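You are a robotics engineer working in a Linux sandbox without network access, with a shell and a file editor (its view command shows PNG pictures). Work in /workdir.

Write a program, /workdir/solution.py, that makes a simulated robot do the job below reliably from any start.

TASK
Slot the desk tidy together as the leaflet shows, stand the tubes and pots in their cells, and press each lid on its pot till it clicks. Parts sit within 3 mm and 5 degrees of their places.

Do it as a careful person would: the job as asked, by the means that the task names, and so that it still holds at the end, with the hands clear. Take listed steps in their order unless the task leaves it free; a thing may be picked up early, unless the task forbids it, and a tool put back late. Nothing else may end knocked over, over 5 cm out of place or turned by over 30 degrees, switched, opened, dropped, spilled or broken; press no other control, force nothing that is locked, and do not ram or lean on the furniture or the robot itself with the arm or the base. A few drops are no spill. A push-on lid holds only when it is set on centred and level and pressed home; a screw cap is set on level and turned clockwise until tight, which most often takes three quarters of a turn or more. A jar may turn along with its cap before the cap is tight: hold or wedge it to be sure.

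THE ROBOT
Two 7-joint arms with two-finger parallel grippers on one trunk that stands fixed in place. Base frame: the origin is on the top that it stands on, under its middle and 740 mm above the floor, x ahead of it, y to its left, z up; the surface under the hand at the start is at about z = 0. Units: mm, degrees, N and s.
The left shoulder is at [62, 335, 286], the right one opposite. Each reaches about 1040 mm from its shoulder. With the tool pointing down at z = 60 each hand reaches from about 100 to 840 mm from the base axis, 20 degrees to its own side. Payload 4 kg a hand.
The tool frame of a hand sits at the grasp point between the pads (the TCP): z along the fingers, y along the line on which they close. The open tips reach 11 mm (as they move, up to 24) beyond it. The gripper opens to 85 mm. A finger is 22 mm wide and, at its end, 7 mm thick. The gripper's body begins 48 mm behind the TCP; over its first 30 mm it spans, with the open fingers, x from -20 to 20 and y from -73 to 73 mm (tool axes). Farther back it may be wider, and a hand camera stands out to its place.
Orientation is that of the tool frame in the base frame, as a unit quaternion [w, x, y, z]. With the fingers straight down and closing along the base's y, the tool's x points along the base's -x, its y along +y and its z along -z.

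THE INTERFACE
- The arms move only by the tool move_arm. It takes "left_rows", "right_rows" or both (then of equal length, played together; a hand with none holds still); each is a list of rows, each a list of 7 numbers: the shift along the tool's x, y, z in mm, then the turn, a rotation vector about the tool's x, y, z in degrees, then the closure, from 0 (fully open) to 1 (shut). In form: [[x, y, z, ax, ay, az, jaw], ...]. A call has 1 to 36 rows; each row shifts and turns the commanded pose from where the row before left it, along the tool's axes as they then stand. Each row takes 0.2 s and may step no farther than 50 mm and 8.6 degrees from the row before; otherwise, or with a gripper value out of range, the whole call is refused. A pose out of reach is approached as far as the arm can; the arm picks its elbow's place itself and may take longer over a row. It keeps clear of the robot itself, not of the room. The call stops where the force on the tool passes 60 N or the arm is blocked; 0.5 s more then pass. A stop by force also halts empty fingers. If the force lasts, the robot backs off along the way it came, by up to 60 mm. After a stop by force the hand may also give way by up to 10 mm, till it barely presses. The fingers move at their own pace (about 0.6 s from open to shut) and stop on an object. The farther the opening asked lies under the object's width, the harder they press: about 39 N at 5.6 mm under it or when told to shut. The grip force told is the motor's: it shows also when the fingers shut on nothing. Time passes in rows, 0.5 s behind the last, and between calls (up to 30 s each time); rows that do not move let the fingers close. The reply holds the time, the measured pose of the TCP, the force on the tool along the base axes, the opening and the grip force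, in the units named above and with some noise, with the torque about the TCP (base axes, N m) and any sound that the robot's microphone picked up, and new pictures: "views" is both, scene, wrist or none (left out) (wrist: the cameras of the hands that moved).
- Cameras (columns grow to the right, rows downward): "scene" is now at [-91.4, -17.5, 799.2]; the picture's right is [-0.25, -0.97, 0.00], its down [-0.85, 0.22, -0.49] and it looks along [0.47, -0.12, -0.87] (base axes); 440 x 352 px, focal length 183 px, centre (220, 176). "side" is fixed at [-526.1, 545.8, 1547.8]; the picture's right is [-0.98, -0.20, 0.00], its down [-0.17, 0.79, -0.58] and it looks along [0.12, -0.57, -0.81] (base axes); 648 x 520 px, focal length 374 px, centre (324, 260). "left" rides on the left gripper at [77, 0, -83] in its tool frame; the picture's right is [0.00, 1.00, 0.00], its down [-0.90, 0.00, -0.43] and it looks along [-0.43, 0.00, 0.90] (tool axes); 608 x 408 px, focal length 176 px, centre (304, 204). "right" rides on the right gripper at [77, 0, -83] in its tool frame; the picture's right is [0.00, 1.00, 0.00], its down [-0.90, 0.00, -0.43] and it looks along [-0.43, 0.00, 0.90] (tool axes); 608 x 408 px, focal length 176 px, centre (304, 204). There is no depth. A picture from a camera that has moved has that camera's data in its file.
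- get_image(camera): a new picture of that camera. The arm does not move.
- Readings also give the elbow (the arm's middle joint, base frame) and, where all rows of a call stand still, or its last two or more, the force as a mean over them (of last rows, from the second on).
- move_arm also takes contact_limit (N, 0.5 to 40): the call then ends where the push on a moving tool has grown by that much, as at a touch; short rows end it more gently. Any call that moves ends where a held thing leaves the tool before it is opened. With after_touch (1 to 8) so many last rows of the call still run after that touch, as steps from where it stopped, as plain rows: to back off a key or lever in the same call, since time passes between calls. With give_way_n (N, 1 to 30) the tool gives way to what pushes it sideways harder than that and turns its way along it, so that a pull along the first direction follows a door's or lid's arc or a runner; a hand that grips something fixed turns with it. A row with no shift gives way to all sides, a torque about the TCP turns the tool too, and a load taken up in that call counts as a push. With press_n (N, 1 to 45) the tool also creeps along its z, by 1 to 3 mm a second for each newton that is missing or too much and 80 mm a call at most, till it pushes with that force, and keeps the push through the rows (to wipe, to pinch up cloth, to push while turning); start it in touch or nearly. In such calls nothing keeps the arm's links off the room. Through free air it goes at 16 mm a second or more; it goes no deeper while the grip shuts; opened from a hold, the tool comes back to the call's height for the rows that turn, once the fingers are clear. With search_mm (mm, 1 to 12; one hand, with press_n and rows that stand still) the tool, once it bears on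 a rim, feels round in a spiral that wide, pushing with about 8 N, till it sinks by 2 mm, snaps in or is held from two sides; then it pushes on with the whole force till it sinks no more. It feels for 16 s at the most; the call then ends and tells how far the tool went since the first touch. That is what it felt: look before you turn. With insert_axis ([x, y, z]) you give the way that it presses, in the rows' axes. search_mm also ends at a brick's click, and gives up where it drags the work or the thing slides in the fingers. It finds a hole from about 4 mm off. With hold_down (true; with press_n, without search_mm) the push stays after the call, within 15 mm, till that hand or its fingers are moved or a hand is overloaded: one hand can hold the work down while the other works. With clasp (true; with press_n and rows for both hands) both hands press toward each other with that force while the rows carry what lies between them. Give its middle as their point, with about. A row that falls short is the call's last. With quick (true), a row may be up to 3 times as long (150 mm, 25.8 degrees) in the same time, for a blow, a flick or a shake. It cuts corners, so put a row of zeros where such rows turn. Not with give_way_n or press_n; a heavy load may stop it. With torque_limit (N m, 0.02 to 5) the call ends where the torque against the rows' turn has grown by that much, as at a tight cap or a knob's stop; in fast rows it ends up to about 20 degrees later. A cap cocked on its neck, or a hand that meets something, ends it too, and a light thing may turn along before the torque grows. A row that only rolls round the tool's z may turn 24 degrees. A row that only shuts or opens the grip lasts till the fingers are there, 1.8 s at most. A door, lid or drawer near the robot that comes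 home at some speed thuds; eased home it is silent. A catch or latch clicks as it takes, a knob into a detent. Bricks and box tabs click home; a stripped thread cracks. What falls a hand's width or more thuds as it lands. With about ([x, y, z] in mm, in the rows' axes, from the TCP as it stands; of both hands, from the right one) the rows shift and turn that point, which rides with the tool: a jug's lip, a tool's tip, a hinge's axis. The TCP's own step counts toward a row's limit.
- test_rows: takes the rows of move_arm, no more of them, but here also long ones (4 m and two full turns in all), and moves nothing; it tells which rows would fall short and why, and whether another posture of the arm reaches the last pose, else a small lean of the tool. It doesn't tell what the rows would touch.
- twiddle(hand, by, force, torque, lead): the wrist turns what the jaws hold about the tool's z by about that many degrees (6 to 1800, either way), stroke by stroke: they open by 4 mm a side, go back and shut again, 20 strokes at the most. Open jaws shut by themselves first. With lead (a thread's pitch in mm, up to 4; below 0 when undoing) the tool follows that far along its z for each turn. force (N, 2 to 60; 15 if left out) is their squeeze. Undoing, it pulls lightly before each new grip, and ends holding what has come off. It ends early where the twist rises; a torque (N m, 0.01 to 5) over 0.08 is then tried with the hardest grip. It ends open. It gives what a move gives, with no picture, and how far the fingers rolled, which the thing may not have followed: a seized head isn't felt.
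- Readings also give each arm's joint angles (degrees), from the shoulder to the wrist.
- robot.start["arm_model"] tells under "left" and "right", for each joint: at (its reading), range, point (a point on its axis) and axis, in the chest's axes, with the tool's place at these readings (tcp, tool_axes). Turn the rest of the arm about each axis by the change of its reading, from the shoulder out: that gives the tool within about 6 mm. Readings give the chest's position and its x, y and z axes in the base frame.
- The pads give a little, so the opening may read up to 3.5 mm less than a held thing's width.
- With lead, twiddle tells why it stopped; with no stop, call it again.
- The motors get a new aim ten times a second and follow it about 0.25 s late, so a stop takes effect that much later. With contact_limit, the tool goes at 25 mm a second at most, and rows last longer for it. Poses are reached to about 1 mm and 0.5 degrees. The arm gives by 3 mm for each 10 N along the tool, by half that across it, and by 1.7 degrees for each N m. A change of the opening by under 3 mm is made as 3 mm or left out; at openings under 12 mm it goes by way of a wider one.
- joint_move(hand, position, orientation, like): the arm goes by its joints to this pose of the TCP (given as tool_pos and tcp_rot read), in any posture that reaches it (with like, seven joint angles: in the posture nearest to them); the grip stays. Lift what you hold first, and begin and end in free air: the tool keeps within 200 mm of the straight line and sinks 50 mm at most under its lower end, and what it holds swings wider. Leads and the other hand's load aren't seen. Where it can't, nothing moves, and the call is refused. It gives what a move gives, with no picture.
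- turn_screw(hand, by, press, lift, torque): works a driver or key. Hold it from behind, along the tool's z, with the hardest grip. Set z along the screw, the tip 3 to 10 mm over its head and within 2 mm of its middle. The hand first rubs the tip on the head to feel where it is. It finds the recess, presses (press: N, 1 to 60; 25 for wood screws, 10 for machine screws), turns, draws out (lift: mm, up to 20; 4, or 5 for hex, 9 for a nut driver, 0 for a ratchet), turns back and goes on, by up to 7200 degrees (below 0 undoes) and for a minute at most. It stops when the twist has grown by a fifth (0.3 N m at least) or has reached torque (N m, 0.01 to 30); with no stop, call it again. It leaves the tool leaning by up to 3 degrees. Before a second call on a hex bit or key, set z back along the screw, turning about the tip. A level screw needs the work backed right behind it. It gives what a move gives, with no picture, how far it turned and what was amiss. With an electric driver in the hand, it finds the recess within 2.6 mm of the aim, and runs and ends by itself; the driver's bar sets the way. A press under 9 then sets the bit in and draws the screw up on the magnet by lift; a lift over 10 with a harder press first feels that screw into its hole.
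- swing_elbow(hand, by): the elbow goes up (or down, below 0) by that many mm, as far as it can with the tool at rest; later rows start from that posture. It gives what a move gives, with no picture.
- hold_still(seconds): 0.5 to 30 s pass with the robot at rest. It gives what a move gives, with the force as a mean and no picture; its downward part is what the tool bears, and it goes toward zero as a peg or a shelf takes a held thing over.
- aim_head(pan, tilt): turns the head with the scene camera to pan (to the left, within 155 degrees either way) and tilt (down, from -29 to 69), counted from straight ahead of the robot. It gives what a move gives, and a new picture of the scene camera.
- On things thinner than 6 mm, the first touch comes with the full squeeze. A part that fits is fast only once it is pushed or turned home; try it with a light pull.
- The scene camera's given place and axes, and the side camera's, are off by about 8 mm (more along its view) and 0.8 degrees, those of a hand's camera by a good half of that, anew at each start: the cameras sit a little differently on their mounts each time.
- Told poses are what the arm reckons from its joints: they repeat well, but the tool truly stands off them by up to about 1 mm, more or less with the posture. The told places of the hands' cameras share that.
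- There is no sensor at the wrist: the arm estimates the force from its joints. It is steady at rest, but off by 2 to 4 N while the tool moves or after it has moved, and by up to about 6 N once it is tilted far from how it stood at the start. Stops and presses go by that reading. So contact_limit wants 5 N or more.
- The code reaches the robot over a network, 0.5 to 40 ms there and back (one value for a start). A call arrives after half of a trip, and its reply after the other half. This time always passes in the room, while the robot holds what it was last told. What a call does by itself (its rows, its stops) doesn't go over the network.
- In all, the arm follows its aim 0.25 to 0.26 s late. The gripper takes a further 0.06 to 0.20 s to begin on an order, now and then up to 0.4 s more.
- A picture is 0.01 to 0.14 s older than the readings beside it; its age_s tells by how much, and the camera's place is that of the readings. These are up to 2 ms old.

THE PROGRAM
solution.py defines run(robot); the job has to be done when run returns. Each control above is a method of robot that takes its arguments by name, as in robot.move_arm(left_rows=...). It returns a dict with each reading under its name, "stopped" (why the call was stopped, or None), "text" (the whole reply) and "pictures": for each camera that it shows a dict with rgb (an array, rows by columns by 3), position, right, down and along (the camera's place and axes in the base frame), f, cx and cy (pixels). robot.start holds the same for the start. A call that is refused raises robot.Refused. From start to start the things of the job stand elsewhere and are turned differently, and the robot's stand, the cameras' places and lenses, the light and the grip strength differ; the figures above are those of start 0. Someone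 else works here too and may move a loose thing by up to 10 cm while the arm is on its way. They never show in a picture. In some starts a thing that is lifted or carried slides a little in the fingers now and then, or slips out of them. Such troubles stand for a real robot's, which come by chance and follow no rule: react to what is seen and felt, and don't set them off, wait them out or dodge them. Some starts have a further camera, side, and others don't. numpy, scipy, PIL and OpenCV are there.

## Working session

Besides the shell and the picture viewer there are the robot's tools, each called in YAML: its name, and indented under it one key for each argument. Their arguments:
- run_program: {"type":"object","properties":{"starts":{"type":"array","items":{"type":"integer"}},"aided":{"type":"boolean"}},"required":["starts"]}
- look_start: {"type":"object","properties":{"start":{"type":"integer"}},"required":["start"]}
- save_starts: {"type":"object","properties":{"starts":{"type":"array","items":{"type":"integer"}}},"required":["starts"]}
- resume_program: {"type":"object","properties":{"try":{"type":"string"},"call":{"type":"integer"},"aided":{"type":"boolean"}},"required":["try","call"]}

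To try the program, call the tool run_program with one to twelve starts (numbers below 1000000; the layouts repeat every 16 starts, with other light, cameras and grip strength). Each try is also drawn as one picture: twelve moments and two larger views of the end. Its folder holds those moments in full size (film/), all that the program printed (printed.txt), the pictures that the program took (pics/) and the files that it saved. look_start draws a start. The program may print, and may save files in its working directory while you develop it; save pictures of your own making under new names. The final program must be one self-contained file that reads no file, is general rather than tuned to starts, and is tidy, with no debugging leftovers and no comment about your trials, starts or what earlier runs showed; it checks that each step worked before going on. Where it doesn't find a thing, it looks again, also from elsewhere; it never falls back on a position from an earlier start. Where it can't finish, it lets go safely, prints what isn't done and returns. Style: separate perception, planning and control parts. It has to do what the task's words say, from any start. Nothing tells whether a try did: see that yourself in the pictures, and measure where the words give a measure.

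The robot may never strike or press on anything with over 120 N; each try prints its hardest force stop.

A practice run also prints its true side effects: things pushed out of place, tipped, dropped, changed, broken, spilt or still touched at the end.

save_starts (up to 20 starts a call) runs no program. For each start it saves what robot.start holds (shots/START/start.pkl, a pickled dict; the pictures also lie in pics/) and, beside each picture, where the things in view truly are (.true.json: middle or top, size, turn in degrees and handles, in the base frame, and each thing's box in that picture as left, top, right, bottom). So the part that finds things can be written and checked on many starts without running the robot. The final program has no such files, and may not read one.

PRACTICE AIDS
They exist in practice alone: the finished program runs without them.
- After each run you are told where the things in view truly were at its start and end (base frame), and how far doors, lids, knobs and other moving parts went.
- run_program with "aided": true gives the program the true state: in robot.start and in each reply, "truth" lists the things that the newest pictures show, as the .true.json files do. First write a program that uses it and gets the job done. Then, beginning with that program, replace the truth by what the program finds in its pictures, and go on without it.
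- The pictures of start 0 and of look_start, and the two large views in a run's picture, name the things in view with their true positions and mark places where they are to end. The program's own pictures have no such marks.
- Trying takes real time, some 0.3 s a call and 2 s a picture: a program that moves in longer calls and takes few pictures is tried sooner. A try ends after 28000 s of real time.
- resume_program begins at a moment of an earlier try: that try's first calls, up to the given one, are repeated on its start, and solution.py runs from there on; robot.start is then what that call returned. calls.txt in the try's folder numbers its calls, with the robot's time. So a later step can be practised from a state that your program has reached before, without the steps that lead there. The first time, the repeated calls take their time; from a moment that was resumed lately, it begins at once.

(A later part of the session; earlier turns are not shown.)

```bash
cd /workdir; python3 - <<'E'
s=open('dev/a.py').read()
s=s.replace("held=grasps(P)[0][1].inverse()","held=min((g for c,g in grasps(P)[:2]+[w for w in grasps(P) if abs(w[1].pos[1])<1 and w[1].pos[2]<61]),key=lambda g:abs(wrap(g.heading-90-V[ref].tool.heading))).inverse(); print(held.inverse().heading)")
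s=s.replace(",((17,58),26,(27,28,29),SLOPING[0])","")
open('dev/a.py','w').write(s)
E
python3 dev/a.py
```

```text
90.0
(17, 59) 78 [ -0.91  -0.43 -15.11] z0.05 full0.93 [  2.5 -17.5  -9. ] 0.34 [-10.75 -17.75   3.25] 0.34 [ 11.25 -12.     1.5 ] 0.32 0.5
(17, 59) 79 [ -0.54   0.86 -15.09] z-0.07 full0.93 [ -4.75 -11.     5.  ] 0.44 [  4.5  -14.     5.75] 0.42 [  4.5  -17.75  -1.5 ] 0.41 0.3
(17, 59) 80 [ -0.54   1.12 -14.51] z-0.08 full0.93 [  4. -13.   5.] 0.41 [ -5.25 -18.5   -9.5 ] 0.39 [ -3.75 -14.75   3.5 ] 0.38 0.3
(17, 59) 81 [ -0.05   0.92 -14.13] z-0.02 full0.93 [ -3.25 -15.75   3.5 ] 0.43 [-4.75 -9.   10.  ] 0.38 [ 10.  -13.5  -3.5] 0.39 0.3
(17, 59) 82 [ -0.53   0.38 -14.23] z-0.07 full0.93 [  3.75 -12.75   3.  ] 0.42 [  7.5  -20.75   6.25] 0.42 [  4.   -17.25  -3.25] 0.40 0.3
(17, 59) 83 [ -0.21   0.54 -14.06] z-0.03 full0.93 [  3.75 -13.     3.75] 0.45 [  7.  -20.    5.5] 0.42 [  3.75 -17.25  -3.25] 0.43 0.3
(17, 59) 84 [ -0.59   1.02 -14.95] z-0.09 full0.93 [  3.5 -16.5  -4. ] 0.42 [  3.5  -12.5    2.75] 0.41 [ 2.   -6.25 12.25] 0.42 0.3
(17, 59) 85 [ -0.75  -0.69 -14.16] z-0.01 full0.93 [-4.75 -9.75  6.5 ] 0.33 [-11.5  -16.25   1.  ] 0.32 [  2.75 -11.75  -0.25] 0.31 0.3
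-90.0
(14, 43) 19 [ -0.74  -0.83 -14.98] z0.17 full0.95 [  0.  -15.5   0. ] 0.76 [ -2.5 -19.   -1.5] 0.62 [  3.75 -10.75   1.75] 0.55 0.3
(14, 43) 20 [ -0.74  -0.64 -15.48] z0.15 full0.95 [  0.  -15.5   0. ] 0.75 [ -2.5 -19.   -1.5] 0.61 [  3.5  -11.     1.75] 0.54 0.3
(14, 43) 21 [ -0.46  -0.47 -15.3 ] z0.13 full0.95 [ -0.25 -15.75   0.  ] 0.80 [  3.75 -10.75   1.75] 0.59 [ -9.   -19.25  -0.75] 0.53 0.4
-90.0
(14, 43) 34 [-0.06  1.35 -5.03] z0.21 full0.96 [ 0.5 -5.  -2. ] 0.75 [-3.  -9.  -3.5] 0.57 [ 3.75 -1.   -0.25] 0.54 0.3
(14, 43) 35 [-0.42  0.87 -4.66] z0.19 full0.96 [ 0.75 -4.5  -1.5 ] 0.75 [4.75 0.   0.25] 0.56 [-2. -8. -3.] 0.57 0.3
-90.0
(17, 59) 27 [-0.36  0.39 -0.25] z0.89 full0.93 [0. 0. 0.] 0.89 [-3.5 -4.  -1.5] 0.74 [ 6.25  0.25 -0.75] 0.60 0.3
(17, 59) 28 [-0.43  0.43 -0.16] z0.89 full0.93 [0. 0. 0.] 0.89 [-3.5 -4.  -1.5] 0.74 [ 6.25  0.25 -0.75] 0.62 0.3
(17, 59) 29 [-0.8  -0.05 -0.2 ] z0.88 full0.93 [0. 0. 0.] 0.88 [-3.5 -4.  -1.5] 0.71 [3.5 4.  1.5] 0.65 0.3
```

```bash
cd /workdir; cat > dev/b.py <<'E'
from dv import *
ims=[]
P=SLOPING[2]
def strip(v,held):
    y=np.arange(-80,80,.125); x=np.arange(-6,6,.125)
    pts=np.stack(np.broadcast_arrays(x[:,None],y[None],P.top(y)[None]),-1)
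    im=np.clip(v.pick(v.rgb,v.project(held.apply(pts),v.mount),cv2.INTER_CUBIC),0,255)
    im=(255*(im/255)**.6).astype(np.uint8)
    for g in(-68,-56,0,56,68): im[:8,int((g+80)*8)]=[255,0,0]
    im[48,::8]=[0,255,255]
    return im
V=views((17,59))
for h in (90,-90):
  g=pointing_down([0,0,60.3],h)
  for n,dz in((77,0),(78,15.1),(79,15.1)): ims.append(strip(V[n],g.shifted(dz*UP).inverse()))
print(V[77].tool.heading,V[77].mount.pos,V[26].tool.heading,V[26].mount.pos)
g=pointing_down([0,0,60.3],-90); ims.append(strip(V[26],g.inverse()))
V=views((14,43))
for n,dz in((18,0),(19,15.1)): ims.append(strip(V[n],g.shifted(dz*UP).inverse()))
save('/workdir/pics/m.png',ims,1)
E
python3 dev/b.py
```

```text
0.2770678089356693 [ 74.4   -8.35 -79.77] -179.68017766990374 [ 75.96   3.28 -81.79]
```

View /workdir/pics/m.png

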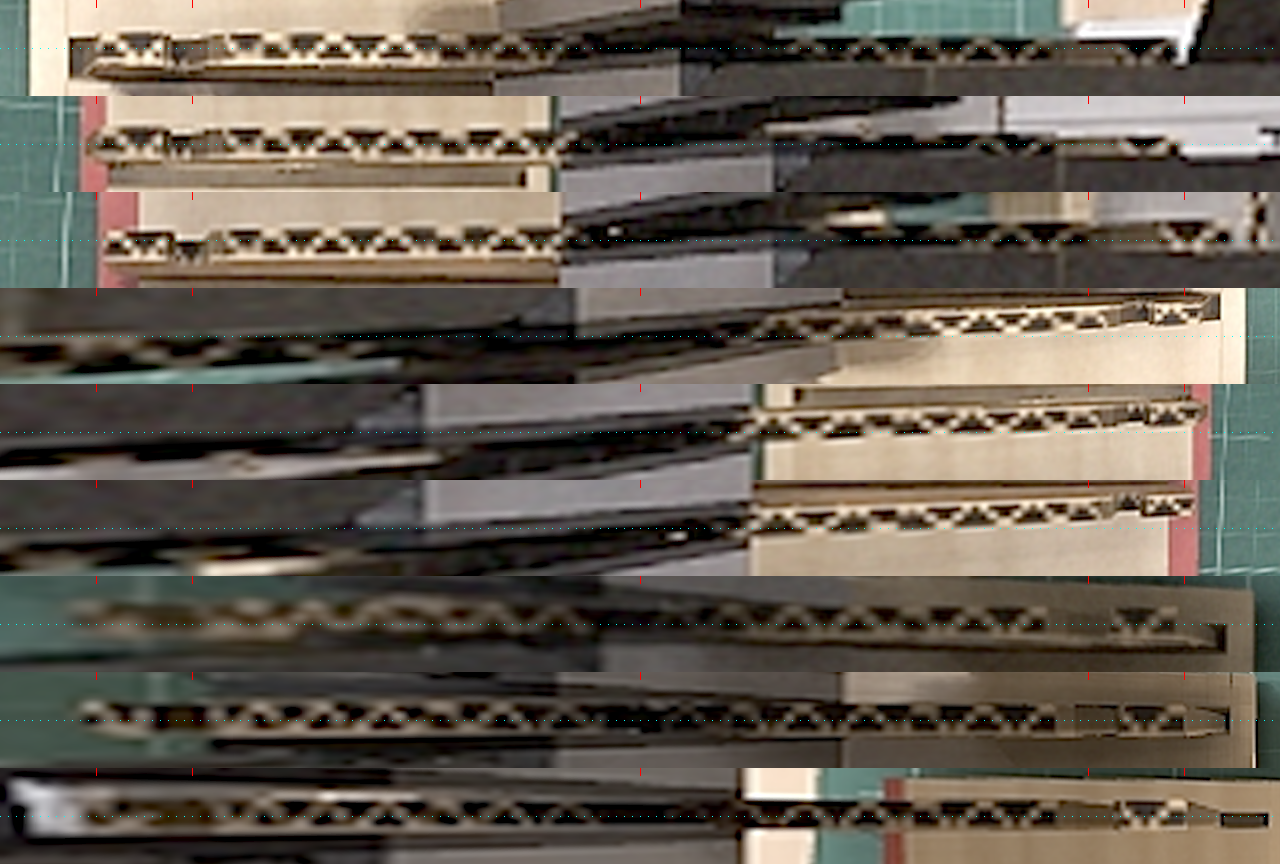

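```bash
cd /workdir/dev; cat > e.py <<'E'
from ed import *
cut('28','def panel_slip','@dataclass','''def panel_slip(panel, held, before, now):
    """The panel's pose in the tool's frame, from how its top edge has moved since the view `before`.

    A slip is a shift along the panel, a shift up it and a turn about the pads."""
    along = np.arange(-panel.half_length - 25.0, panel.half_length + 25.0, 0.25)
    chosen = np.flatnonzero(np.abs(along) < panel.half_length + 1.0)[::3]
    old, edge = flute_pattern(before, panel, held, along)[:, chosen], along[chosen] + 1j * panel.top(along[chosen])
    coarse = np.array(list(itertools.product(np.arange(-12, 12.1, 0.75), np.arange(-2, 2.1), np.arange(-12, 12.1))))
    fine = np.array(list(itertools.product(np.linspace(-1, 1, 9), repeat=3)))

    def likeliest(sunk, *grids):
        lowered = held @ level(0.0, 0.0, -sunk)
        new, pads = flute_pattern(now, panel, lowered, along), lowered.local([0.0, 0.0, 10.0])
        eye, pivot, slip = lowered.local(now.mount.pos) @ [0, 1, 1j], pads @ [0, 1, 1j], np.zeros(3)
        for grid in grids:
            slips = slip + grid
            ray = (edge - pivot) * np.exp(1j * np.radians(slips[:, 2:])) + pivot + slips[:, :1] + 1j * slips[:, 1:2] - eye
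            seen_at = eye.real + ray.real * (panel.top(eye.real) - eye.imag) / (ray.imag - panel.slope * ray.real)
            scores = (sum(np.interp(seen_at, along, b) @ a for a, b in zip(old, new)) / len(chosen)
                      - np.linalg.norm((slips - [0.0, sunk, 0.0]) * [0.012, 0.003, 0.012], axis=1))
            slip = slips[scores.argmax()]
        return scores.max(), lowered @ Pose(pads + [0.0, *slip[:2]], turn([slip[2], 0.0, 0.0])) @ level(*-pads)

    score, pose = max((likeliest(sunk, coarse, fine) for sunk in np.arange(-4.0, 29.0, 4.0)), key=lambda pair: pair[0])
    return pose if score > likeliest(0.0, np.zeros((1, 3)))[0] + 0.03 else held


''')
E
python3 e.py; cd ..; cat > dev/a.py <<'E'
from dv import *
import time,re
for run in ((17,59),(14,43),(13,34),(15,50),(14,41)):
    V=views(run); L=open(rundir(run)+'/log.txt').read().split('\n'); P=None; rows=[]
    for l in L:
        m=re.match(r'\d+ v(\d+) +(\w+)',l)
        if not m: continue
        n,tag=int(m[1]),m[2]
        if tag=='PART':
            P=next((p for p in PARTS[:7] if p.name in l),None); gp=np.array(re.search(r'\[(.*)\]',l)[1].split(),float); ref=None
        if tag in('PINCH','DROPPED'): P=None
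        if not P: continue
        if tag=='grip':
            ref=n+1; h=min((90,-90),key=lambda h:abs(wrap(h+(-90 if P in SLOPING else 0)-V[ref].tool.heading))); held=pointing_down(gp,h).inverse()
        if tag in('track','seated') and ref and V[n].opening<6:
            nm='sloping panel' if P in SLOPING else P.name; mid=np.array([0,0,36.5 if P in SLOPING else P.height/2])
            def true(v,hd):
                T=[t for t in v.truth if t['name']==nm]; t=min(T,key=lambda t:np.linalg.norm(v.tool.pos-t['centre']))
                return (v.tool@hd).local(t['centre'])-mid
            try:
                t=time.time(); new=panel_slip(P,held,V[ref],V[n]); d=held.inverse()@new
                e=true(V[n],new)-true(V[ref],held); s=np.r_[d.apply(mid)-mid,turn_vector(d.rot)[0]][1:]
                if np.abs(s).max()>1.5 or np.abs(e[1:]).max()>1.8: print(run,P.name,n,'slip',s,'err',e[1:],round(time.time()-t,1))
                rows.append(e)
            except ValueError: pass
    print(run,len(rows),np.sqrt(np.mean(np.square(rows),0)))
E
python3 dev/a.py
```

```text
(17, 59) sloping panel 3 78 slip [  0.13 -15.     0.25] err [-0.56 -0.11] 0.3
(17, 59) sloping panel 3 79 slip [  0.33 -13.18   4.  ] err [ 0.37 -1.96] 0.3
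(17, 59) sloping panel 3 80 slip [  0.84 -13.91   4.5 ] err [ 0.21 -0.63] 0.3
(17, 59) sloping panel 3 81 slip [  0.57 -13.94   3.5 ] err [ 0.32 -0.21] 0.3
(17, 59) sloping panel 3 82 slip [ -0.46 -12.98   2.  ] err [ 0.79 -1.27] 0.3
(17, 59) sloping panel 3 83 slip [  0.44 -13.95   3.25] err [ 0.08 -0.12] 0.3
(17, 59) sloping panel 3 84 slip [  0.69 -14.2    3.25] err [ 0.27 -0.77] 0.3
(17, 59) sloping panel 3 85 slip [ -0.52 -14.25  -1.  ] err [-0.17  0.08] 0.3
(17, 59) sloping panel 3 86 slip [ -0.52 -14.25  -1.  ] err [-0.21  0.24] 0.4
(17, 59) sloping panel 3 87 slip [ -0.85 -12.99   1.25] err [ 0.66 -0.81] 0.4
(17, 59) sloping panel 3 88 slip [  0.03 -14.49   1.5 ] err [-0.77  0.47] 0.4
(17, 59) sloping panel 3 89 slip [ -0.74 -13.5    0.5 ] err [-0.03 -1.08] 0.3
(17, 59) sloping panel 3 90 slip [  1.18 -17.73   2.  ] err [1.68 4.02] 0.3
(17, 59) sloping panel 3 91 slip [ -6.57 -22.98  -2.  ] err [8.51 9.35] 0.3
(17, 59) sloping panel 3 101 slip [-0.26 -2.    1.  ] err [ 0.04 -0.9 ] 0.3
(17, 59) sloping panel 3 102 slip [-0.02 -1.99  2.  ] err [-0.32  0.06] 0.3
(17, 59) sloping panel 3 103 slip [-0.13 -1.74  2.  ] err [-0.66 -0.47] 0.3
(17, 59) sloping panel 3 104 slip [-0.21 -1.74  2.25] err [-0.77 -0.81] 0.3
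(17, 59) sloping panel 3 105 slip [ 0.12 -7.   -1.  ] err [0.36 5.14] 0.3
(17, 59) sloping panel 3 106 slip [ 0.  -5.5  0. ] err [0.76 3.44] 0.3
(17, 59) sloping panel 3 107 slip [-0.19 -3.75  1.  ] err [0.75 1.24] 0.3
(17, 59) sloping panel 3 108 slip [-0.19 -3.5   1.  ] err [0.11 1.28] 0.3
(17, 59) sloping panel 3 109 slip [ 0.54 -6.75  0.75] err [0.18 5.27] 0.3
(17, 59) sloping panel 3 110 slip [-0.61 -6.23 -2.25] err [1.52 4.91] 0.3
(17, 59) sloping panel 3 111 slip [ 0.28 -5.13  6.  ] err [0.41 1.12] 0.3
(17, 59) sloping panel 3 122 slip [-0.09  0.03 -3.5 ] err [-0.46 -0.38] 0.3
(17, 59) sloping panel 3 123 slip [-0.09  0.03 -3.5 ] err [0.08 0.06] 0.3
(17, 59) sloping panel 3 124 slip [-0.09  0.03 -3.5 ] err [-0.07 -0.05] 0.3
(17, 59) sloping panel 3 125 slip [-0.49  0.36 -7.25] err [ 0.51 -0.26] 0.3
(17, 59) sloping panel 3 126 slip [-0.24  0.11 -7.25] err [-0.32 -0.68] 0.3
(17, 59) sloping panel 3 127 slip [ 0.09 -4.84 -7.  ] err [-0.38 -0.77] 0.4
(17, 59) sloping panel 3 128 slip [-0.67 -3.87 -7.  ] err [ 0.46 -1.12] 0.4
(17, 59) sloping panel 3 129 slip [ 0.13 -4.87 -6.25] err [-0.15 -0.6 ] 0.4
(17, 59) sloping panel 3 130 slip [-0.27 -4.39 -6.5 ] err [ 0.05 -0.26] 0.3
(17, 59) sloping panel 3 131 slip [ 0.1  -4.45 -4.5 ] err [ 0.15 -0.27] 0.4
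(17, 59) sloping panel 3 132 slip [ 0.18 -4.45 -4.25] err [-0.05 -0.38] 0.4
(17, 59) sloping panel 3 133 slip [-0.22 -3.94 -4.75] err [ 0.36 -0.86] 0.4
(17, 59) 46 [0.38 1.35 2.16]
(14, 43) sloping panel 1 19 slip [  0.38 -15.     0.25] err [-1.2   0.02] 0.4
(14, 43) sloping panel 1 20 slip [  0.38 -15.     0.25] err [-1.02 -0.48] 0.4
(14, 43) sloping panel 1 21 slip [  0.51 -14.75   0.5 ] err [-0.98 -0.55] 0.3
(14, 43) sloping panel 3 34 slip [-0.01 -4.99 -2.  ] err [ 0.34 -0.07] 0.3
(14, 43) sloping panel 3 35 slip [ 0.53 -4.49 -1.5 ] err [-0.67 -0.23] 0.3
(14, 43) 9 [0.58 0.78 0.37]
(13, 34) 24 [0.51 0.41 0.44]
(15, 50) sloping panel 2 32 slip [0.29 0.01 2.25] err [-0.82  0.02] 0.4
(15, 50) sloping panel 2 33 slip [0.23 0.01 2.  ] err [-0.33 -0.02] 0.4
(15, 50) 11 [0.79 0.68 0.56]
(14, 41) 21 [0.49 0.43 0.36]
```

```bash
cd /workdir; dev/lg.sh 017_start59 | grep -v -E 'anyway|confirm' | sed -E 's/F\[[^]]*\]//' | cut -c1-140 | sed -n '80,135p' | grep -v -E '^(5[0-3]|6[4-7]|7[7-9])'; cat > dev/a.py <<'E'
from dv import *
V=views((17,59))
save('/workdir/pics/m.png',[pic(V[n],1.5,crop=(130,0,480,330),gain=1.3,text=n) for n in (101,102,103,123,124,125)],3)
E
python3 dev/a.py
```

```text
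489 v82 retry [326.5 -82.1 82.3]  op4.0 
493 v83 track s0.66 n180 fl32 moved [0.6 0.4] berr[0 7.7] 0.2 SLIP[0 3.8 -12.5 3 0 -0] held err[0 -3 -1.6] tilt1
496 v84 track s0.68 n139 fl23 moved [0.1 0.1] berr[-0.2 7.6] 0.3 SLIP[0 3.7 -12.3 2.5 0 -0] held err[-0.3 -2.4 -2.8] tilt4
540 v91 set down [351.1 143.7 85]  op4.0 TOUCH [348.9 143.6 74.3]
573 v96 searched sloping panel 3 0.55 [353.4 145.4 14.7] 2 err[-0.2 0 -8.2] tilt0
573 v96 PART sloping panel 3 right 5 [0 0 60.3] 0 0.0 0.0
587 v98 grip [352.7 143.6 75]  op4.0 
592 v100 track s0.68 n175 fl32 moved [-0.4 0.6] berr[0.2 7.5] 0.2 held err[0 -0.3 -7.9] tilt5
594 v101 track s0.63 n125 fl15 moved [0.3 0] berr[-0.1 7.5] 0.3 SLIP[0 -0.3 -2 1 0 0] held err[0 0 -9.1] tilt4
599 v101 retry [318.7 -83.3 82.6]  op4.0 TOUCH
602 v102 track s0.67 n171 fl30 moved [0.2 -0.6] berr[0 8.1] 0.2 SLIP[0 -0.2 -1.7 1.8 0 0] held err[0.4 -0.2 -8.4] tilt4
605 v103 track s0.61 n122 fl10 moved [0 0.3] berr[0 7.7] 0.2 SLIP[0 -0.2 -1.7 2 0 0] held err[0.2 -0.7 -8.7] tilt5
609 v103 retry [319.2 -83 83.3]  op4.0 TOUCH
612 v104 track s0.70 n176 fl32 moved [0.1 0.5] berr[-0.1 7.6] 0.2 SLIP[0 -0.2 -1.7 2 0 0] held err[0.2 -0.8 -9] tilt5
614 v105 track s0.65 n129 fl17 moved [-0.1 -0.1] berr[0 7.6] 0.3 SLIP[0 2.1 -1.5 0.8 0 0] held err[-0.2 -1.9 -8.5] tilt0
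619 v105 retry [318.3 -84.1 85.6]  op4.0 TOUCH
623 v106 track s0.68 n176 fl33 moved [-0.3 -0.4] berr[0.2 7.9] 0.4 SLIP[0 3.5 0 4.5 0 0] held err[0.3 -3.6 -10] tilt1
625 v107 track s0.69 n136 fl20 moved [0.4 0.4] berr[-0.2 7.5] 0.3 SLIP[0 -0.4 -0.5 3.8 0 0] held err[0.6 0.3 -10.2] tilt4
630 v107 retry [320.9 -81.5 81.6]  op4.0 TOUCH
634 v108 track s0.70 n176 fl33 moved [-0.3 -0.2] berr[-0.5 8.1] 0.3 SLIP[0 0 -0.7 4.3 0 0] held err[0.6 -0.7 -9.7] tilt4
636 v109 track s0.62 n121 fl14 moved [0.1 0.4] berr[-0.6 7.7] 0.4 SLIP[0 2.2 -1.7 1 0 0] held err[0.2 -1.6 -7.9] tilt1
690 v116 searched sloping panel 3 0.49 [352.7 146.2 6.5] 2 err[-0.1 0.2 -0] tilt0
690 v116 PART sloping panel 3 right 5 [0 0 60.3] 0 0.0 0.0
704 v118 grip [353.7 143.4 65.9]  op4.0 
709 v120 track s0.67 n174 fl31 moved [0.1 0.6] berr[-0.6 7.6] 0.4 held err[-0.4 0.1 -0.7] tilt4
712 v121 track s0.72 n154 fl25 moved [0 0.2] berr[-0.6 7.4] 0.3 held err[0.3 0.2 -0.9] tilt4
720 v122 seated [-0.4 -1.2 6.1] 3.9 [320 -82.3 71.3]  op4.0 SLIP[0 -0.3 0.3 -3.7 0 -0] held err[0.5 0.1 -0.7] tilt3
720 v122 retry [320 -82.3 71.3]  op4.0 
724 v123 track s0.64 n179 fl32 moved [-0.4 -0.4] berr[-0.2 8.1] 0.2 SLIP[0 -0.3 0.3 -3.7 0 -0] held err[-0.2 0.7 -0.3] tilt3
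726 v124 track s0.68 n151 fl19 moved [0.5 0.1] berr[-0.7 7.9] 0.5 SLIP[0 -0.3 0.3 -3.7 0 -0] held err[0.1 0.5 -0.4] tilt4
732 v125 seated [-0.5 1.7 5.5] 3.7 [321 -82.1 70.9]  op4.0 SLIP[0 -0.4 0.2 -7.2 0 -0] held err[0 0.7 -0.1] tilt4
732 v125 retry [321 -82.1 70.9]  op4.0 
736 v126 track s0.63 n180 fl31 moved [0.2 -0.1] berr[-0.5 8.2] 0.3 SLIP[0 -0.4 0.2 -7.2 0 -0] held err[0.1 0.2 -0.7] tilt4
738 v127 track s0.59 n126 fl9 moved [0.1 -0.2] berr[-0.5 8.4] 0.2 SLIP[0 1.1 -1.7 -0.7 0 0] held err[-0.1 -1.1 -3.9] tilt3
742 v127 retry [317.7 -84.2 82.1]  op4.0 TOUCH
745 v128 track s0.69 n179 fl31 moved [0.9 0.1] berr[-0.4 8] -0.5 SLIP[0 0.5 -2.7 -3.5 0 -0] held err[0.1 -0.3 -2.4] tilt10
747 v129 track s0.71 n155 fl22 moved [0.3 0] berr[-0.6 8] -0.6 SLIP[0 0.5 -2.4 -3.5 0 -0] held err[-0.1 0 -3.1] tilt7
753 v129 retry [315.9 -82.8 79.1]  op4.0 TOUCH
756 v130 track s0.68 n190 fl33 moved [-0.6 -0.1] berr[-0.8 8.1] -0.7 SLIP[0 0.2 -2.2 -3.7 0 -0] held err[-0.4 0.1 -2.5] tilt7
```

View /workdir/pics/m.png

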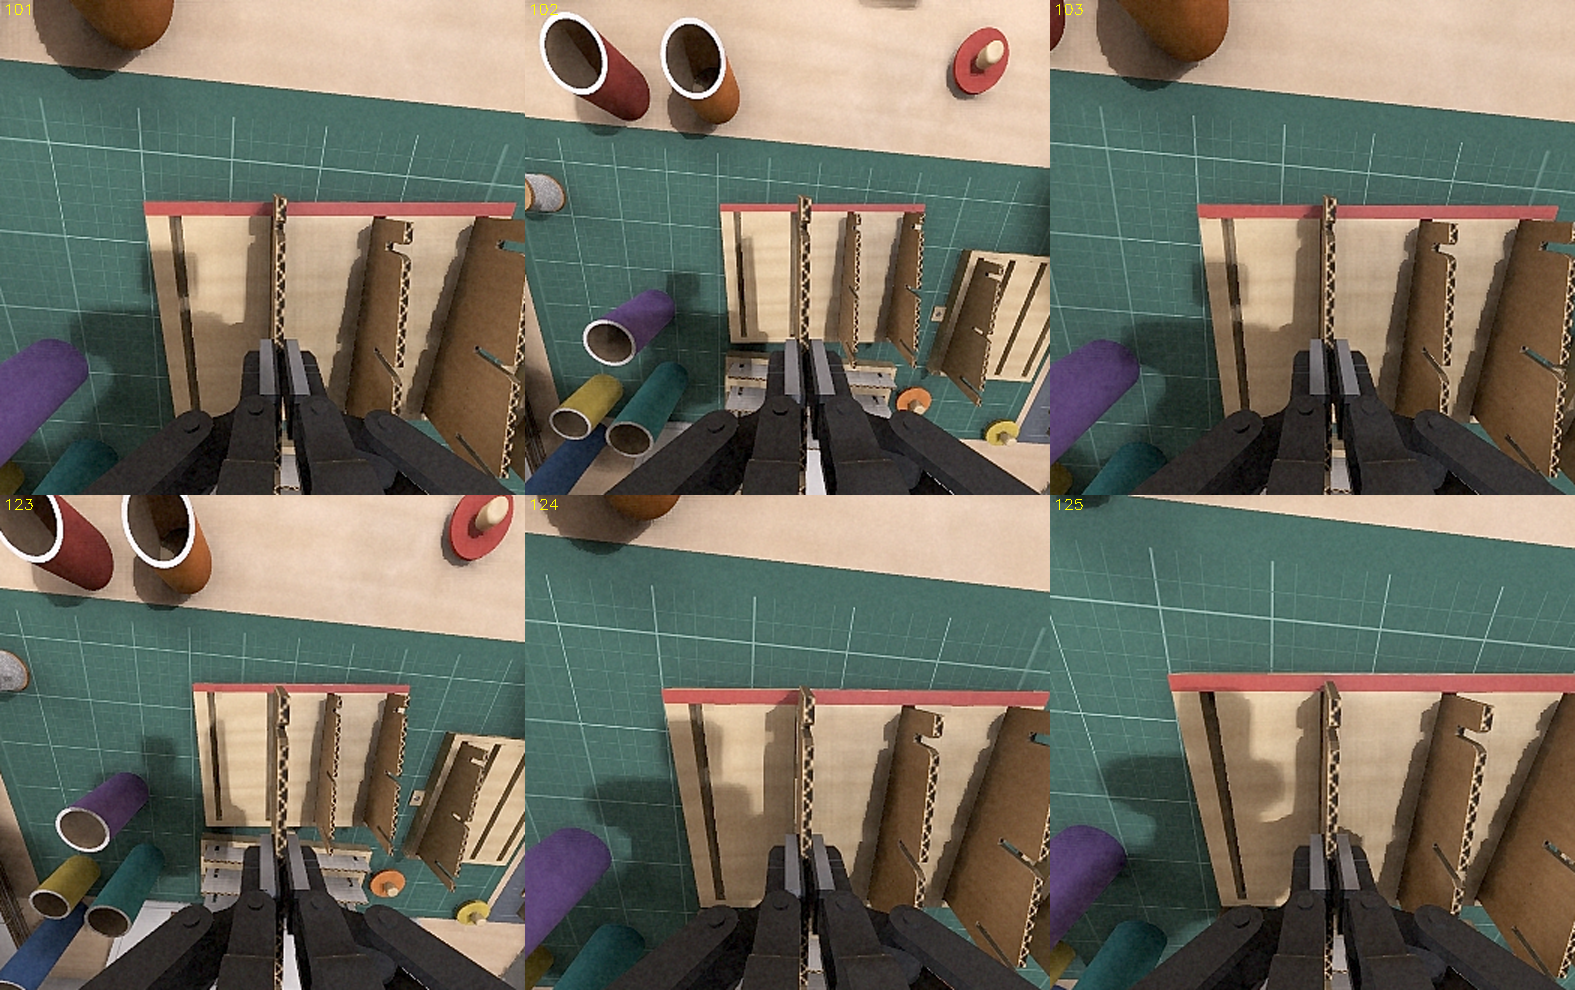

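```bash
cd /workdir/dev; cat > e.py <<'E'
from ed import *
# ---- kit
sub('10','''    fitted: dict = field(default_factory=dict)

''','''    fitted: dict = field(default_factory=dict)
    bumps: list = field(default_factory=list)

''')
sub('10','''"""What is known of the table: loose parts have a pose on it, fitted ones a pose in the base's frame."""''',
'''"""What is known of the table: loose parts have a pose on it, fitted ones a pose in the base's frame.

    `bumps` are points where the fingers have lately been stopped or have found no hold."""''')
sub('10','''    def trays(self):
        """The corners of the base and of the racks."""
        return [self.base.apply(block(BASE_HALF, BASE_TOP)),
                *(pose.apply(block(rack.half, BASE_TOP)) for rack, pose in self.racks.items())]
''','''    def trays(self, top=BASE_TOP):
        """The corners of the base and of the racks."""
        return [self.base.apply(block(BASE_HALF, top)), *(pose.apply(block(rack.half, top)) for rack, pose in self.racks.items())]
''')
sub('10','''    def outline(self):
        return np.array([[x, y, self.top(y)] for x in (-BOARD / 2, BOARD / 2)
                         for y in np.linspace(-self.half_length, self.half_length, round(self.half_length / 2.5))])
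''','''    def outline(self):
        return np.array([[x, y, self.top(y)] for x in (-BOARD / 2, BOARD / 2)
                         for y in np.linspace(-self.half_length, self.half_length, round(self.half_length / 2.5))])

    def laid_flat(self, pose, z):
        """The pose turned the shortest way till the panel lies flat, with its middle at the height z."""
        axes = Rotation.align_vectors([math.copysign(1.0, pose.rot[2, 0]) * UP], [pose.rot[:, 0]])[0].as_matrix() @ pose.rot
        return Pose([*pose.apply(self.middle)[:2], z], axes) @ level(*-self.middle)
''')
# ---- base tracking
cut('25','def find_tidy',None,'''def likeliest_tidy(views, scene, guesses, blockers):
    fits = [fit_tidy(views, scene, guess, blockers) for guess in guesses]
    return max(fits, key=lambda fit: fit.share() * min(1.0, fit.count() / 60))


def follow_tidy(views, scene, blockers=()):
    """The base's pose about where it was; along the grooves, one side of the red stripe may pass for the other."""
    return likeliest_tidy(views, scene, [scene.base @ level(0.0, along, 0.0) for along in (0.0, -7.0, 7.0)], blockers)


def find_tidy(views, scene, blockers=()):
    """The base's pose after it has been moved."""
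    yaws = scene.base.yaw + np.arange(-60.0, 61.0, 3.0)
    places = around(scene.base.pos, 140.0, 3.0).search(views, tidy_edges(scene), yaws, count=8, apart=10.0)
    fit = likeliest_tidy(views, scene, [fit_tidy(views, scene, place, blockers, (6, 4)).pose for _, place in places], blockers)
    return follow_tidy(views, replace(scene, base=fit.pose), blockers)


''')
cut('26','def fit_standing_panel','def tint','''def fit_standing_panel(views, panel, guess, blockers=()):
    """Where the top edge of a panel lies, across its board, when it stands or leans in a groove."""
    return max((fit_edges(views, None, guess.nudged([0, 0, 0, 0, lean, 0]), (3, 0, 0, 0, 0, 2), (3, 2), blockers,
                          panels=[(panel, level(0, 0, 0))]) for lean in (0.0, -5.0, 5.0, -10.0, 10.0)), key=Fit.count)


def top_offset(panel, pose, upright):
    """How far to the side of its upright place a panel's top edge is."""
    return abs(upright.local(pose.apply(panel.height * UP))[0])


''')
cut('27','def fit_any_way',None,'''def fit_any_way(views, part, guess, blockers=(), reaches=(5, 3, 2, 1.5), slack=(6, 6, 6, 8, 8, 8)):
    """A part's pose near the guess, whichever way up it is."""
    panels = [(part, level(0.0, 0.0, 0.0))] if isinstance(part, Panel) else []
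    return fit_edges(views, partial(edges_any_way, part), guess, [*slack[:5], slack[5] * len(panels)], reaches, blockers,
                     panels=panels)


def find_any_way(views, part, scene, place, reach):
    """The likeliest pose for a part that has fallen round a place.  A panel is likelier to lie flat or stand in a groove."""
    search, blockers = Search(views, part, scene), [*scene.solids(), *map(Solid, scene.trays(BASE_TOP - 3.0))]

    def judged(fit, favour=1.0):
        score, = search.scores(fit.pose.apply([part.middle]), fit.pose.rot[None])
        sureness = favour * fit.share() ** 2 * np.clip(score, 0.0, 1.0) ** 0.5
        note('judged', part, fit, score, favour)
        return sureness * fit.count() ** 0.7, Sighting(sureness, fit.pose)

    turned_over = Pose(2.0 * part.filling().mean(0) * UP, turn([0.0, 180.0, 0.0]))
    verdicts = [judged(fit_any_way(views, part, pose, blockers))
                for guess in search.guesses(place, reach) for pose in (guess, guess @ turned_over)]
    if isinstance(part, Panel):
        best = max(verdicts, key=first)[1].pose
        verdicts += [judged(fit_any_way(views, part, part.laid_flat(best, z), blockers, slack=(0.3, 6, 6, 8, 0, 0)), 1.1)
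                     for z in (BOARD / 2, BASE_TOP + BOARD / 2)]
        verdicts += [judged(fit_any_way(views, part, groove, blockers, (2, 1.5), (1, 0.3, 0, 0, 3, 0)), 1.4)
                     for groove in (scene.seat(part), scene.base @ part.home)]
    return max(verdicts, key=first)[1]


def fit_held_out(views, panel, guess, blockers):
    """The pose of a panel that is held by its edges, where it may have slid along or swung."""
    fits = [fit_any_way(views, panel, guess.nudged([0, along, 0, 0, 0, swing]), blockers, (4, 2, 1.5))
            for along in (0.0, -7.0, 7.0, -14.0, 14.0) for swing in (0.0, -8.0, 8.0)]
    return max(fits, key=Fit.count)


''')
sub('00','''def wrap(angle):''','''def first(pair):
    return pair[0]


def wrap(angle):''')
sub('28','key=lambda pair: pair[0]','key=first')
sub('27','''        return np.mean(scores, 0) - 0.1 * self._cuts(middles, axes).clip(max=5)
''','''        return np.mean(scores, 0) - 0.1 * self._cuts(middles, axes).clip(max=5)
''')
cut('27','''        sunk = self._placed(''','''    def _scatter''','''        lowest = self._placed(self.part.corners(), middles, axes)[..., 2].min(1)
        unlikely = -0.1 * lowest.clip(max=0.0) + self._afloat(middles, lowest)
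        if isinstance(self.part, Panel):
            return self._panel_scores(middles, axes, sharp) - unlikely
        inside = self._placed(self.part.filling(), middles, axes)
        return np.mean([witness.colour(inside).mean(1) for witness in self.witnesses], 0) - unlikely

''')
sub('27','''    def _panel_scores''','''    def _afloat(self, middles, lowest):
        """How unlikely it is that the part rests as high as it does, for want of a known thing near it."""
        gaps = self.supports.query(middles)[0] - np.linalg.norm(self.part.corners() - self.part.middle, axis=1).max()
        return 0.03 * np.minimum(lowest - BASE_TOP - 10.0, gaps + 20.0).clip(0.0)

    def _panel_scores''')
sub('27','''        self.random =''','''        self.supports = KDTree(self.tops)
        self.random =''')
sub('00','import ConvexHull','import ConvexHull, KDTree')
# ---- plan
cut('35','    if isinstance(part, Panel):\n        ways','def between_pads','''    if isinstance(part, Panel):
        ways = [(0.9 * (DEEPEST - depth) + 0.5 * abs(along) + 3.0 * (heading < 0), hold(part.top(along), depth, heading, 0, along))
                for depth in (DEEPEST, 27.0, 20.0, 14.0, 9.0) for heading in (90.0, -90.0)
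                for along in (0, -12, 12, -28, 28, -44, 44) if depth < part.top(along) - 13.0]
    else:
        depths = (12.0,) if isinstance(part, Lid) else (DEEPEST, 27.0, 20.0, 15.0, 11.5)
        ways = [(0.4 * lean + 0.4 * (depths[0] - depth), hold(part.height, depth, 0.0, lean))
                for depth in depths for lean in (0.0, 12.0, 24.0, 34.0)]
    return [(cost - min(map(first, ways)), grasp) for cost, grasp in sorted(ways, key=first)]


''')
sub('35','UPRIGHT = 10.0\n','UPRIGHT = 10.0\nDEEPEST = 34.0\n')
sub('35','CRAMPED = 90.0','AWKWARD = 35.0\nCRAMPED = 90.0')
cut('35','def obstacles','def near','''def obstacles(part, scene, arms):
    """Points on all that the hand must keep off, but for the table and the trays."""
    poses = scene.poses()
    others = [pose.apply(other.outline()[::1 + 2 * (share < 1.0)] * [1.0, 1.0, share]) for other, pose in poses.items()
              for share in (1.0, 0.75, 0.5, 0.25, 0.0)[:1 if isinstance(other, Lid) else 5] if other is not part]
    return np.concatenate([robot_outline(arms), leaflet_outline(scene, poses.get(part, scene.base).pos), *others, *scene.bumps])


''')
sub('35','''            first, second = np.unravel_index(total.argmin(), total.shape)
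            if total.min() < best.cost:
                best = Plan(arm, grasp, spins[first], spins[second], total.min())''','''            if total.min() < best.cost:
                best = Plan(arm, grasp, *spins[list(np.unravel_index(total.argmin(), total.shape))], total.min())''')
sub('35','return plan if plan and plan.cost < CRAMPED else None\n    return None','return plan if plan and plan.cost < AWKWARD else None\n    return None')
sub('35','''    cost: float
    then: Plan = None
''','''    cost: float
''')
cut('35','def plan_handover','def plan_standing_up','''def steepness(pose):
    """How far from flat a panel lies."""
    return math.degrees(math.acos(min(1.0, abs(pose.rot[2, 0]))))


def plan_passing(panel, pose, holding, width, taker, scene, points):
    """How the taker grips a panel that the other hand holds out by its edges; None if there is no room for that."""
    other_hand = np.concatenate([hand_points(holding, width) + [shift, 0.0, 0.0] for shift in (-5.0, 5.0)])
    plan = best_plan(panel, pose, scene.base @ panel.home, np.r_[points, other_hand], [taker], taker)
    return plan if plan and plan.cost < CRAMPED else None


def plan_handover(panel, scene, arms):
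    """How one hand picks a lying panel up by its edges and holds it out, top edge first, to the other."""
    pose, points = scene.loose[panel], obstacles(panel, scene, arms)
    pinches = []
    for (tool, width), (giver, taker) in itertools.product(edge_grips(panel, pose), (arms, arms[::-1])):
        rolled = turn([45.0 * giver.mirror, 0.0, 0.0]) @ about_z(90.0 * math.copysign(1.0, pose.rot[2, 0]) * giver.mirror)
        meeting = Pose(MEETING_PLACE, rolled)
        holding = meeting @ pose.inverse() @ tool
        cost = (pose_cost(giver, tool, width + 11.0, near(points, pose.pos)) + pose_cost(giver, holding, width, points[:0])
                + 1.5 * max(0.0, steepness(pose) - 20.0))
        if cost < min((pinch.cost for pinch in pinches), default=CRAMPED):
            plan = plan_passing(panel, meeting, holding, width, taker, scene, points)
            if plan:
                pinches.append(Pinch(giver, tool, width, meeting, cost + 0.4 * plan.cost))
    return min(pinches, key=lambda pinch: pinch.cost, default=None)


def poses_beside(panel, pose, taker):
    """Poses from which the taker sees the under face of a held-out panel, clear of its top edge."""
    below = -math.copysign(1.0, pose.rot[2, 0])
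    ways = [[pose @ pointing_down([below * aside, 0.0, panel.height + 50.0], heading) for aside in (120.0, 70.0)]
            for heading in (90.0, -90.0)]
    return min(ways, key=lambda tools: pose_cost(taker, tools[1], FULL_OPENING, np.zeros((0, 3))))


@dataclass
class Drag:
    """Where the shut fingers bear on a fallen panel, and how they shift it."""
    arm: object
    tool: Pose
    shift: np.ndarray
    cost: float


def plan_drag(panel, scene, arms):
    """How to drag a fallen panel so that it comes to lie flat, with room for the fingers at its edges."""
    pose, points = scene.loose[panel], near(obstacles(panel, scene, arms), scene.loose[panel].pos)
    face = math.copysign(1.0, pose.rot[2, 0])
    presses = [Drag(arm, tool, None, pose_cost(arm, tool, 0.0, points) + 0.1 * abs(along) + 20.0 * abs(share - 0.5))
               for arm, along, share, heading in itertools.product(arms, (0, -25, 25), (0.5, 0.3, 0.7), range(0, 360, 30))
               for tool in [pointing_down(pose.apply([face * BOARD / 2, along, share * panel.top(along)])
                                          + tip_reach(0.0) * UP, heading)]]
    press = min(presses, key=lambda drag: drag.cost)
    lowest = min(BASE_TOP, pose.apply(panel.corners())[:, 2].min())
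    flat, things = panel.laid_flat(pose, lowest + BOARD / 2), np.r_[points, floor(scene, pose.pos)]
    things = things[things[:, 2] > lowest + 6.0]

    def swept(moved):
        _, y, z = moved.local(things).T
        return np.sum((np.abs(y) < panel.half_length + 2.0) & (z > -2.0) & (z < panel.top(y) + 2.0))

    drags = []
    for way, length in itertools.product(range(0, 360, 30), (25.0, 45.0, 70.0, 100.0)):
        shift = about_z(way) @ [length, 0.0, 0.0]
        if steepness(pose) < 25.0 or face * pose.rot[:, 0] @ shift > 0.3 * length:
            moved = flat.shifted(shift)
            pinch = min(pose_cost(arm, tool, width + 20.0, points) for tool, width in edge_grips(panel, moved) for arm in arms)
            cost = (press.cost + pose_cost(press.arm, press.tool.shifted(shift), 0.0, points) + pinch + 0.15 * length
                    + 4.0 * swept(moved) + swept(flat.shifted(shift / 2)) + 0.04 * apart(moved, level(*MEETING_PLACE)))
            drags.append(replace(press, shift=shift, cost=cost))
    return min((drag for drag in drags if drag.cost < 3 * CRAMPED), key=lambda drag: drag.cost, default=None)


''')
sub('35','''    first = bearing(arm.aim.pos - place) // 90 * 90
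    best = [min(candidates(first + 90.0 * quarter), key=lambda pair: pair[0], default=(math.inf, None)) for quarter in range(4)]''',
'''    nearest = bearing(arm.aim.pos - place) // 90 * 90
    best = [min(candidates(nearest + 90.0 * quarter), key=first, default=(math.inf, None)) for quarter in range(4)]''')
sub('40','''        for first in range(0, len(poses), 36):
            part = poses[first:first + 36]''','''        for begin in range(0, len(poses), 36):
            part = poses[begin:begin + 36]''')
sub('40','''    def posture(self''','''    @property
    def tips(self):
        """The ends of the two fingers."""
        return self.pose.apply([[0.0, side * (self.opening / 2 + 4.0), tip_reach(self.opening)] for side in (-1, 1)])

    @property
    def has_dropped(self):
        """Whether the fingers have closed on where the held part was."""
        return bool(self.hold) and self.opening < min(self.hold.opening - 2.2, self.asked + 2.0)

    def posture(self''')
E
python3 e.py; cat > src/50_job.py <<'E'
class Stuck(Exception):
    """The job can't be finished."""


class Dropped(Exception):
    """A held part has left the fingers, at the place that is given."""


SURE = 0.28
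CENTRED = 1.3


class Scout:
    """Moves the hands' cameras about and keeps the scene up to date."""

    def __init__(self, robot):
        self.arms = [Arm(robot, "right"), Arm(robot, "left")]
        self.arm = self.arms[0]
        self.scene = Scene()
        self.strayed = set()

    @property
    def hold(self):
        return self.arm.hold

    def use(self, arm):
        """Goes on with this arm, once the other has made way; with None, both make way."""
        for other in self.arms:
            if other is not arm and apart(other.aim, parking_pose(other)) > 50.0:
                self.arm = other
                self.go(parking_pose(other))
        self.arm = arm

    def use_for(self, place):
        """Takes the arm that is well placed to look at a place."""
        def cost(arm):
            return abs(np.linalg.norm((arm.shoulder - place)[:2]) - 430.0) - 120.0 * (arm is self.arm)

        self.use(min(self.arms, key=cost))

    def go(self, goal, height=LOOKING_HEIGHT):
        stopped = self.arm.travel(goal, height)
        self.check_hold()
        if stopped:
            raise Stuck(f"the {self.arm.side} arm didn't get through ({stopped})")

    def check_hold(self):
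        if self.arm.has_dropped:
            self.arm.hold = None
            raise Dropped(self.arm.pose.pos)

    def views_from(self, poses):
        views = []
        for pose in poses:
            self.go(pose)
            views.append(self.arm.look())
        return views

    def overview(self, place, distance):
        """Views of a place from three sides, from high up."""
        self.arm.asked = FULL_OPENING
        return self.views_from(overview_poses(self.arm, place, distance))

    def look_round(self, place):
        """Views of a place from all round, in which the known things near it are looked at again."""
        self.use_for(place)
        self.arm.asked = FULL_OPENING
        views = self.views_from(ring_poses(self.arm, place, obstacles(None, self.scene, self.arms)))
        scene = self.scene
        if np.linalg.norm(scene.base.pos - place) < 200.0:
            self.locate_tidy(views)
        for part, pose in list(scene.loose.items()):
            if np.linalg.norm(pose.pos - place) < 130.0 and pose.tilt < UPRIGHT:
                blockers = scene.solids(but=[part])
                fit = (fit_standing_panel if isinstance(part, Panel) else fit_round)(views, part, pose, blockers)
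                note('neighbour', part, fit, pose)
                if fit.share() > 0.3:
                    scene.loose[part] = fit.pose
        return views

    def survey(self):
        """Finds the base, sets each hand's camera true on it, and finds the parts."""
        self.arms[1].swing_to(parking_pose(self.arms[1]))
        self.arms[0].swing_to(survey_poses(self.arms[0])[0])
        views, close_views = [], []
        for arm in self.arms:
            self.use(arm)
            own = self.views_from(survey_poses(arm))
            close_views += self.set_camera_true(own)
            for view in own:
                view.remount(arm.mount)
            views += own
        for rack in RACKS:
            self.locate_rack(rack, views, close_views)
        for part in TUBES + POTS + LIDS:
            sighting = find_round(views, part, Area(*TABLE), self.scene)
            note('found', part, sighting)
            if sighting.sureness > SURE:
                self.scene.loose[part] = sighting.pose

    def set_camera_true(self, views):
        for _ in range(3):
            base = max((find_bare_base(view) for view in views), key=Fit.count)
            if base.share() > 0.6 and base.count() > 150:
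                close_views = self.views_from(calibration_poses(self.arm, base.pose))
                mount, fit = calibrate(close_views, base.pose)
                note('calibrated', mount, fit)
                if fit.share() > 0.7 and front_redness(close_views, fit.pose) > 0.1:
                    self.arm.mount, self.scene.base = mount, fit.pose
                    return close_views
            views = self.overview(np.array([250.0, 0.0, 0.0]), 420.0)
        raise Stuck("the base was not found")

    def locate_rack(self, rack, views, close_views):
        for _ in range(2):
            fit = find_rack(views, close_views, rack, self.scene.base)
            note('rack', rack, fit)
            if fit.count(FLUTES) > 60 and fit.share() > 0.3:
                self.scene.racks[rack] = fit.pose
                self.scene.loose.update({panel: self.scene.seat(panel) for panel in rack.panels})
                return
            views, close_views = self.overview(np.array([380.0, 50.0, 0.0]), 380.0), []
        raise Stuck(f"the {rack.name} was not found")

    def locate_tidy(self, views, blockers=(), trifle=0.0):
        """Brings the base's pose up to date, unless it has shifted by less than a trifle."""
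        scene = self.scene
        fit = follow_tidy(views, scene, blockers)
        note('track', self, fit)
        if fit.share() < 0.45:
            fit = find_tidy(views, scene, blockers)
            note('refound', self, fit)
        if fit.share() >= 0.45 and fit.count() > 25 and apart(fit.pose, scene.base) >= trifle:
            scene.base = fit_tidy(views, scene, fit.pose, blockers, (2, 2), grid_only=True).pose

    def spot(self, part, views, place):
        """The likeliest pose that the views show for a missing part."""
        sightings = [] if isinstance(part, Panel) else [find_round(views, part, Area(*TABLE), self.scene)]
        if not sightings or sightings[0].sureness < 2 * SURE:
            sightings.append(find_any_way(views, part, self.scene, place, 150.0))
        return max(sightings, key=lambda sighting: sighting.sureness)

    def search_for(self, part, last=None):
        """Looks for a part round the place where it last was, and then all over the table."""
        scene = self.scene
        scene.loose.pop(part, None)
        scene.fitted.pop(part, None)
        places = [np.array([x, y, 0.0]) for x in (220.0, 440.0) for y in (-300.0, -60.0, 180.0)]
        if last is not None:
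            places = [last * [1, 1, 0], *sorted(places, key=lambda place: np.linalg.norm(place - last))]
        best = Sighting(SURE, None)
        for place in places:
            for _ in range(2):
                sighting = self.spot(part, self.look_round(place), place)
                note('searched', self, part, sighting, place)
                if sighting.sureness < SURE / 2:
                    break
                middle = sighting.pose.apply(part.middle) * [1, 1, 0]
                if np.linalg.norm(middle - place) < 70.0:
                    best = max(best, sighting, key=lambda sighting: sighting.sureness)
                    break
                place = middle
            if best.sureness > 1.3 * SURE:
                break
        if not best.pose:
            raise Stuck(f"the {part.name} was not found")
        self.note_found(part, best.pose)

    def note_found(self, part, pose):
        """Enters a part that was missing in the scene."""
        scene = self.scene
        self.strayed.add(part)
        if isinstance(part, Panel) and pose.tilt < 15.0:
            if np.linalg.norm(pose.pos - scene.base.apply(part.home.pos)) < 2.5:
                scene.fitted[part] = part.home
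                return
            if np.linalg.norm(pose.pos - scene.seat(part).pos) < 2.5:
                self.strayed.remove(part)
        elif pose.tilt < UPRIGHT:
            pose = level(*pose.pos[:2], pose.pos[2] if pose.pos[2] > 5.0 else 0.0)
        scene.loose[part] = pose

    def sight(self, part, views, sure=SURE):
        """Where the views show a loose part, about where it was, and how far its top leans aside; None if it is gone."""
        scene = self.scene
        if not isinstance(part, Panel):
            sighting = sight_round(views, part, scene.loose[part], scene.solids(but=[part]))
            if sighting.sureness <= sure:
                sighting = find_round(views[-1:], part, around(scene.loose[part].pos, 130.0), scene)
            note('confirm', part, sighting)
            return sighting.pose if sighting.sureness > sure else None, 0.0
        if part in self.strayed:
            return scene.loose[part], 1.0
        rack = next(rack for rack in RACKS if part in rack.panels)
        fit = fit_rack(views, rack, scene.racks[rack], [panel for panel in rack.panels if panel in scene.loose])
        seat = fit.pose @ rack.seat(part) if fit.share() > 0.4 else scene.seat(part)
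        own = fit_standing_panel(views, part, seat)
        note('confirm', part, fit, own)
        return seat if own.share() > 0.25 else None, top_offset(part, own.pose, seat)

    def track(self, trifle=0.0):
        """Looks how the held part sits in the fingers, and where the tidy is."""
        view = self.arm.look()
        self.check_hold()
        if self.hold:
            self.hold.update(view)
        self.locate_tidy([view], [self.hold.solid(view.tool)] if self.hold else [], trifle)
        return view

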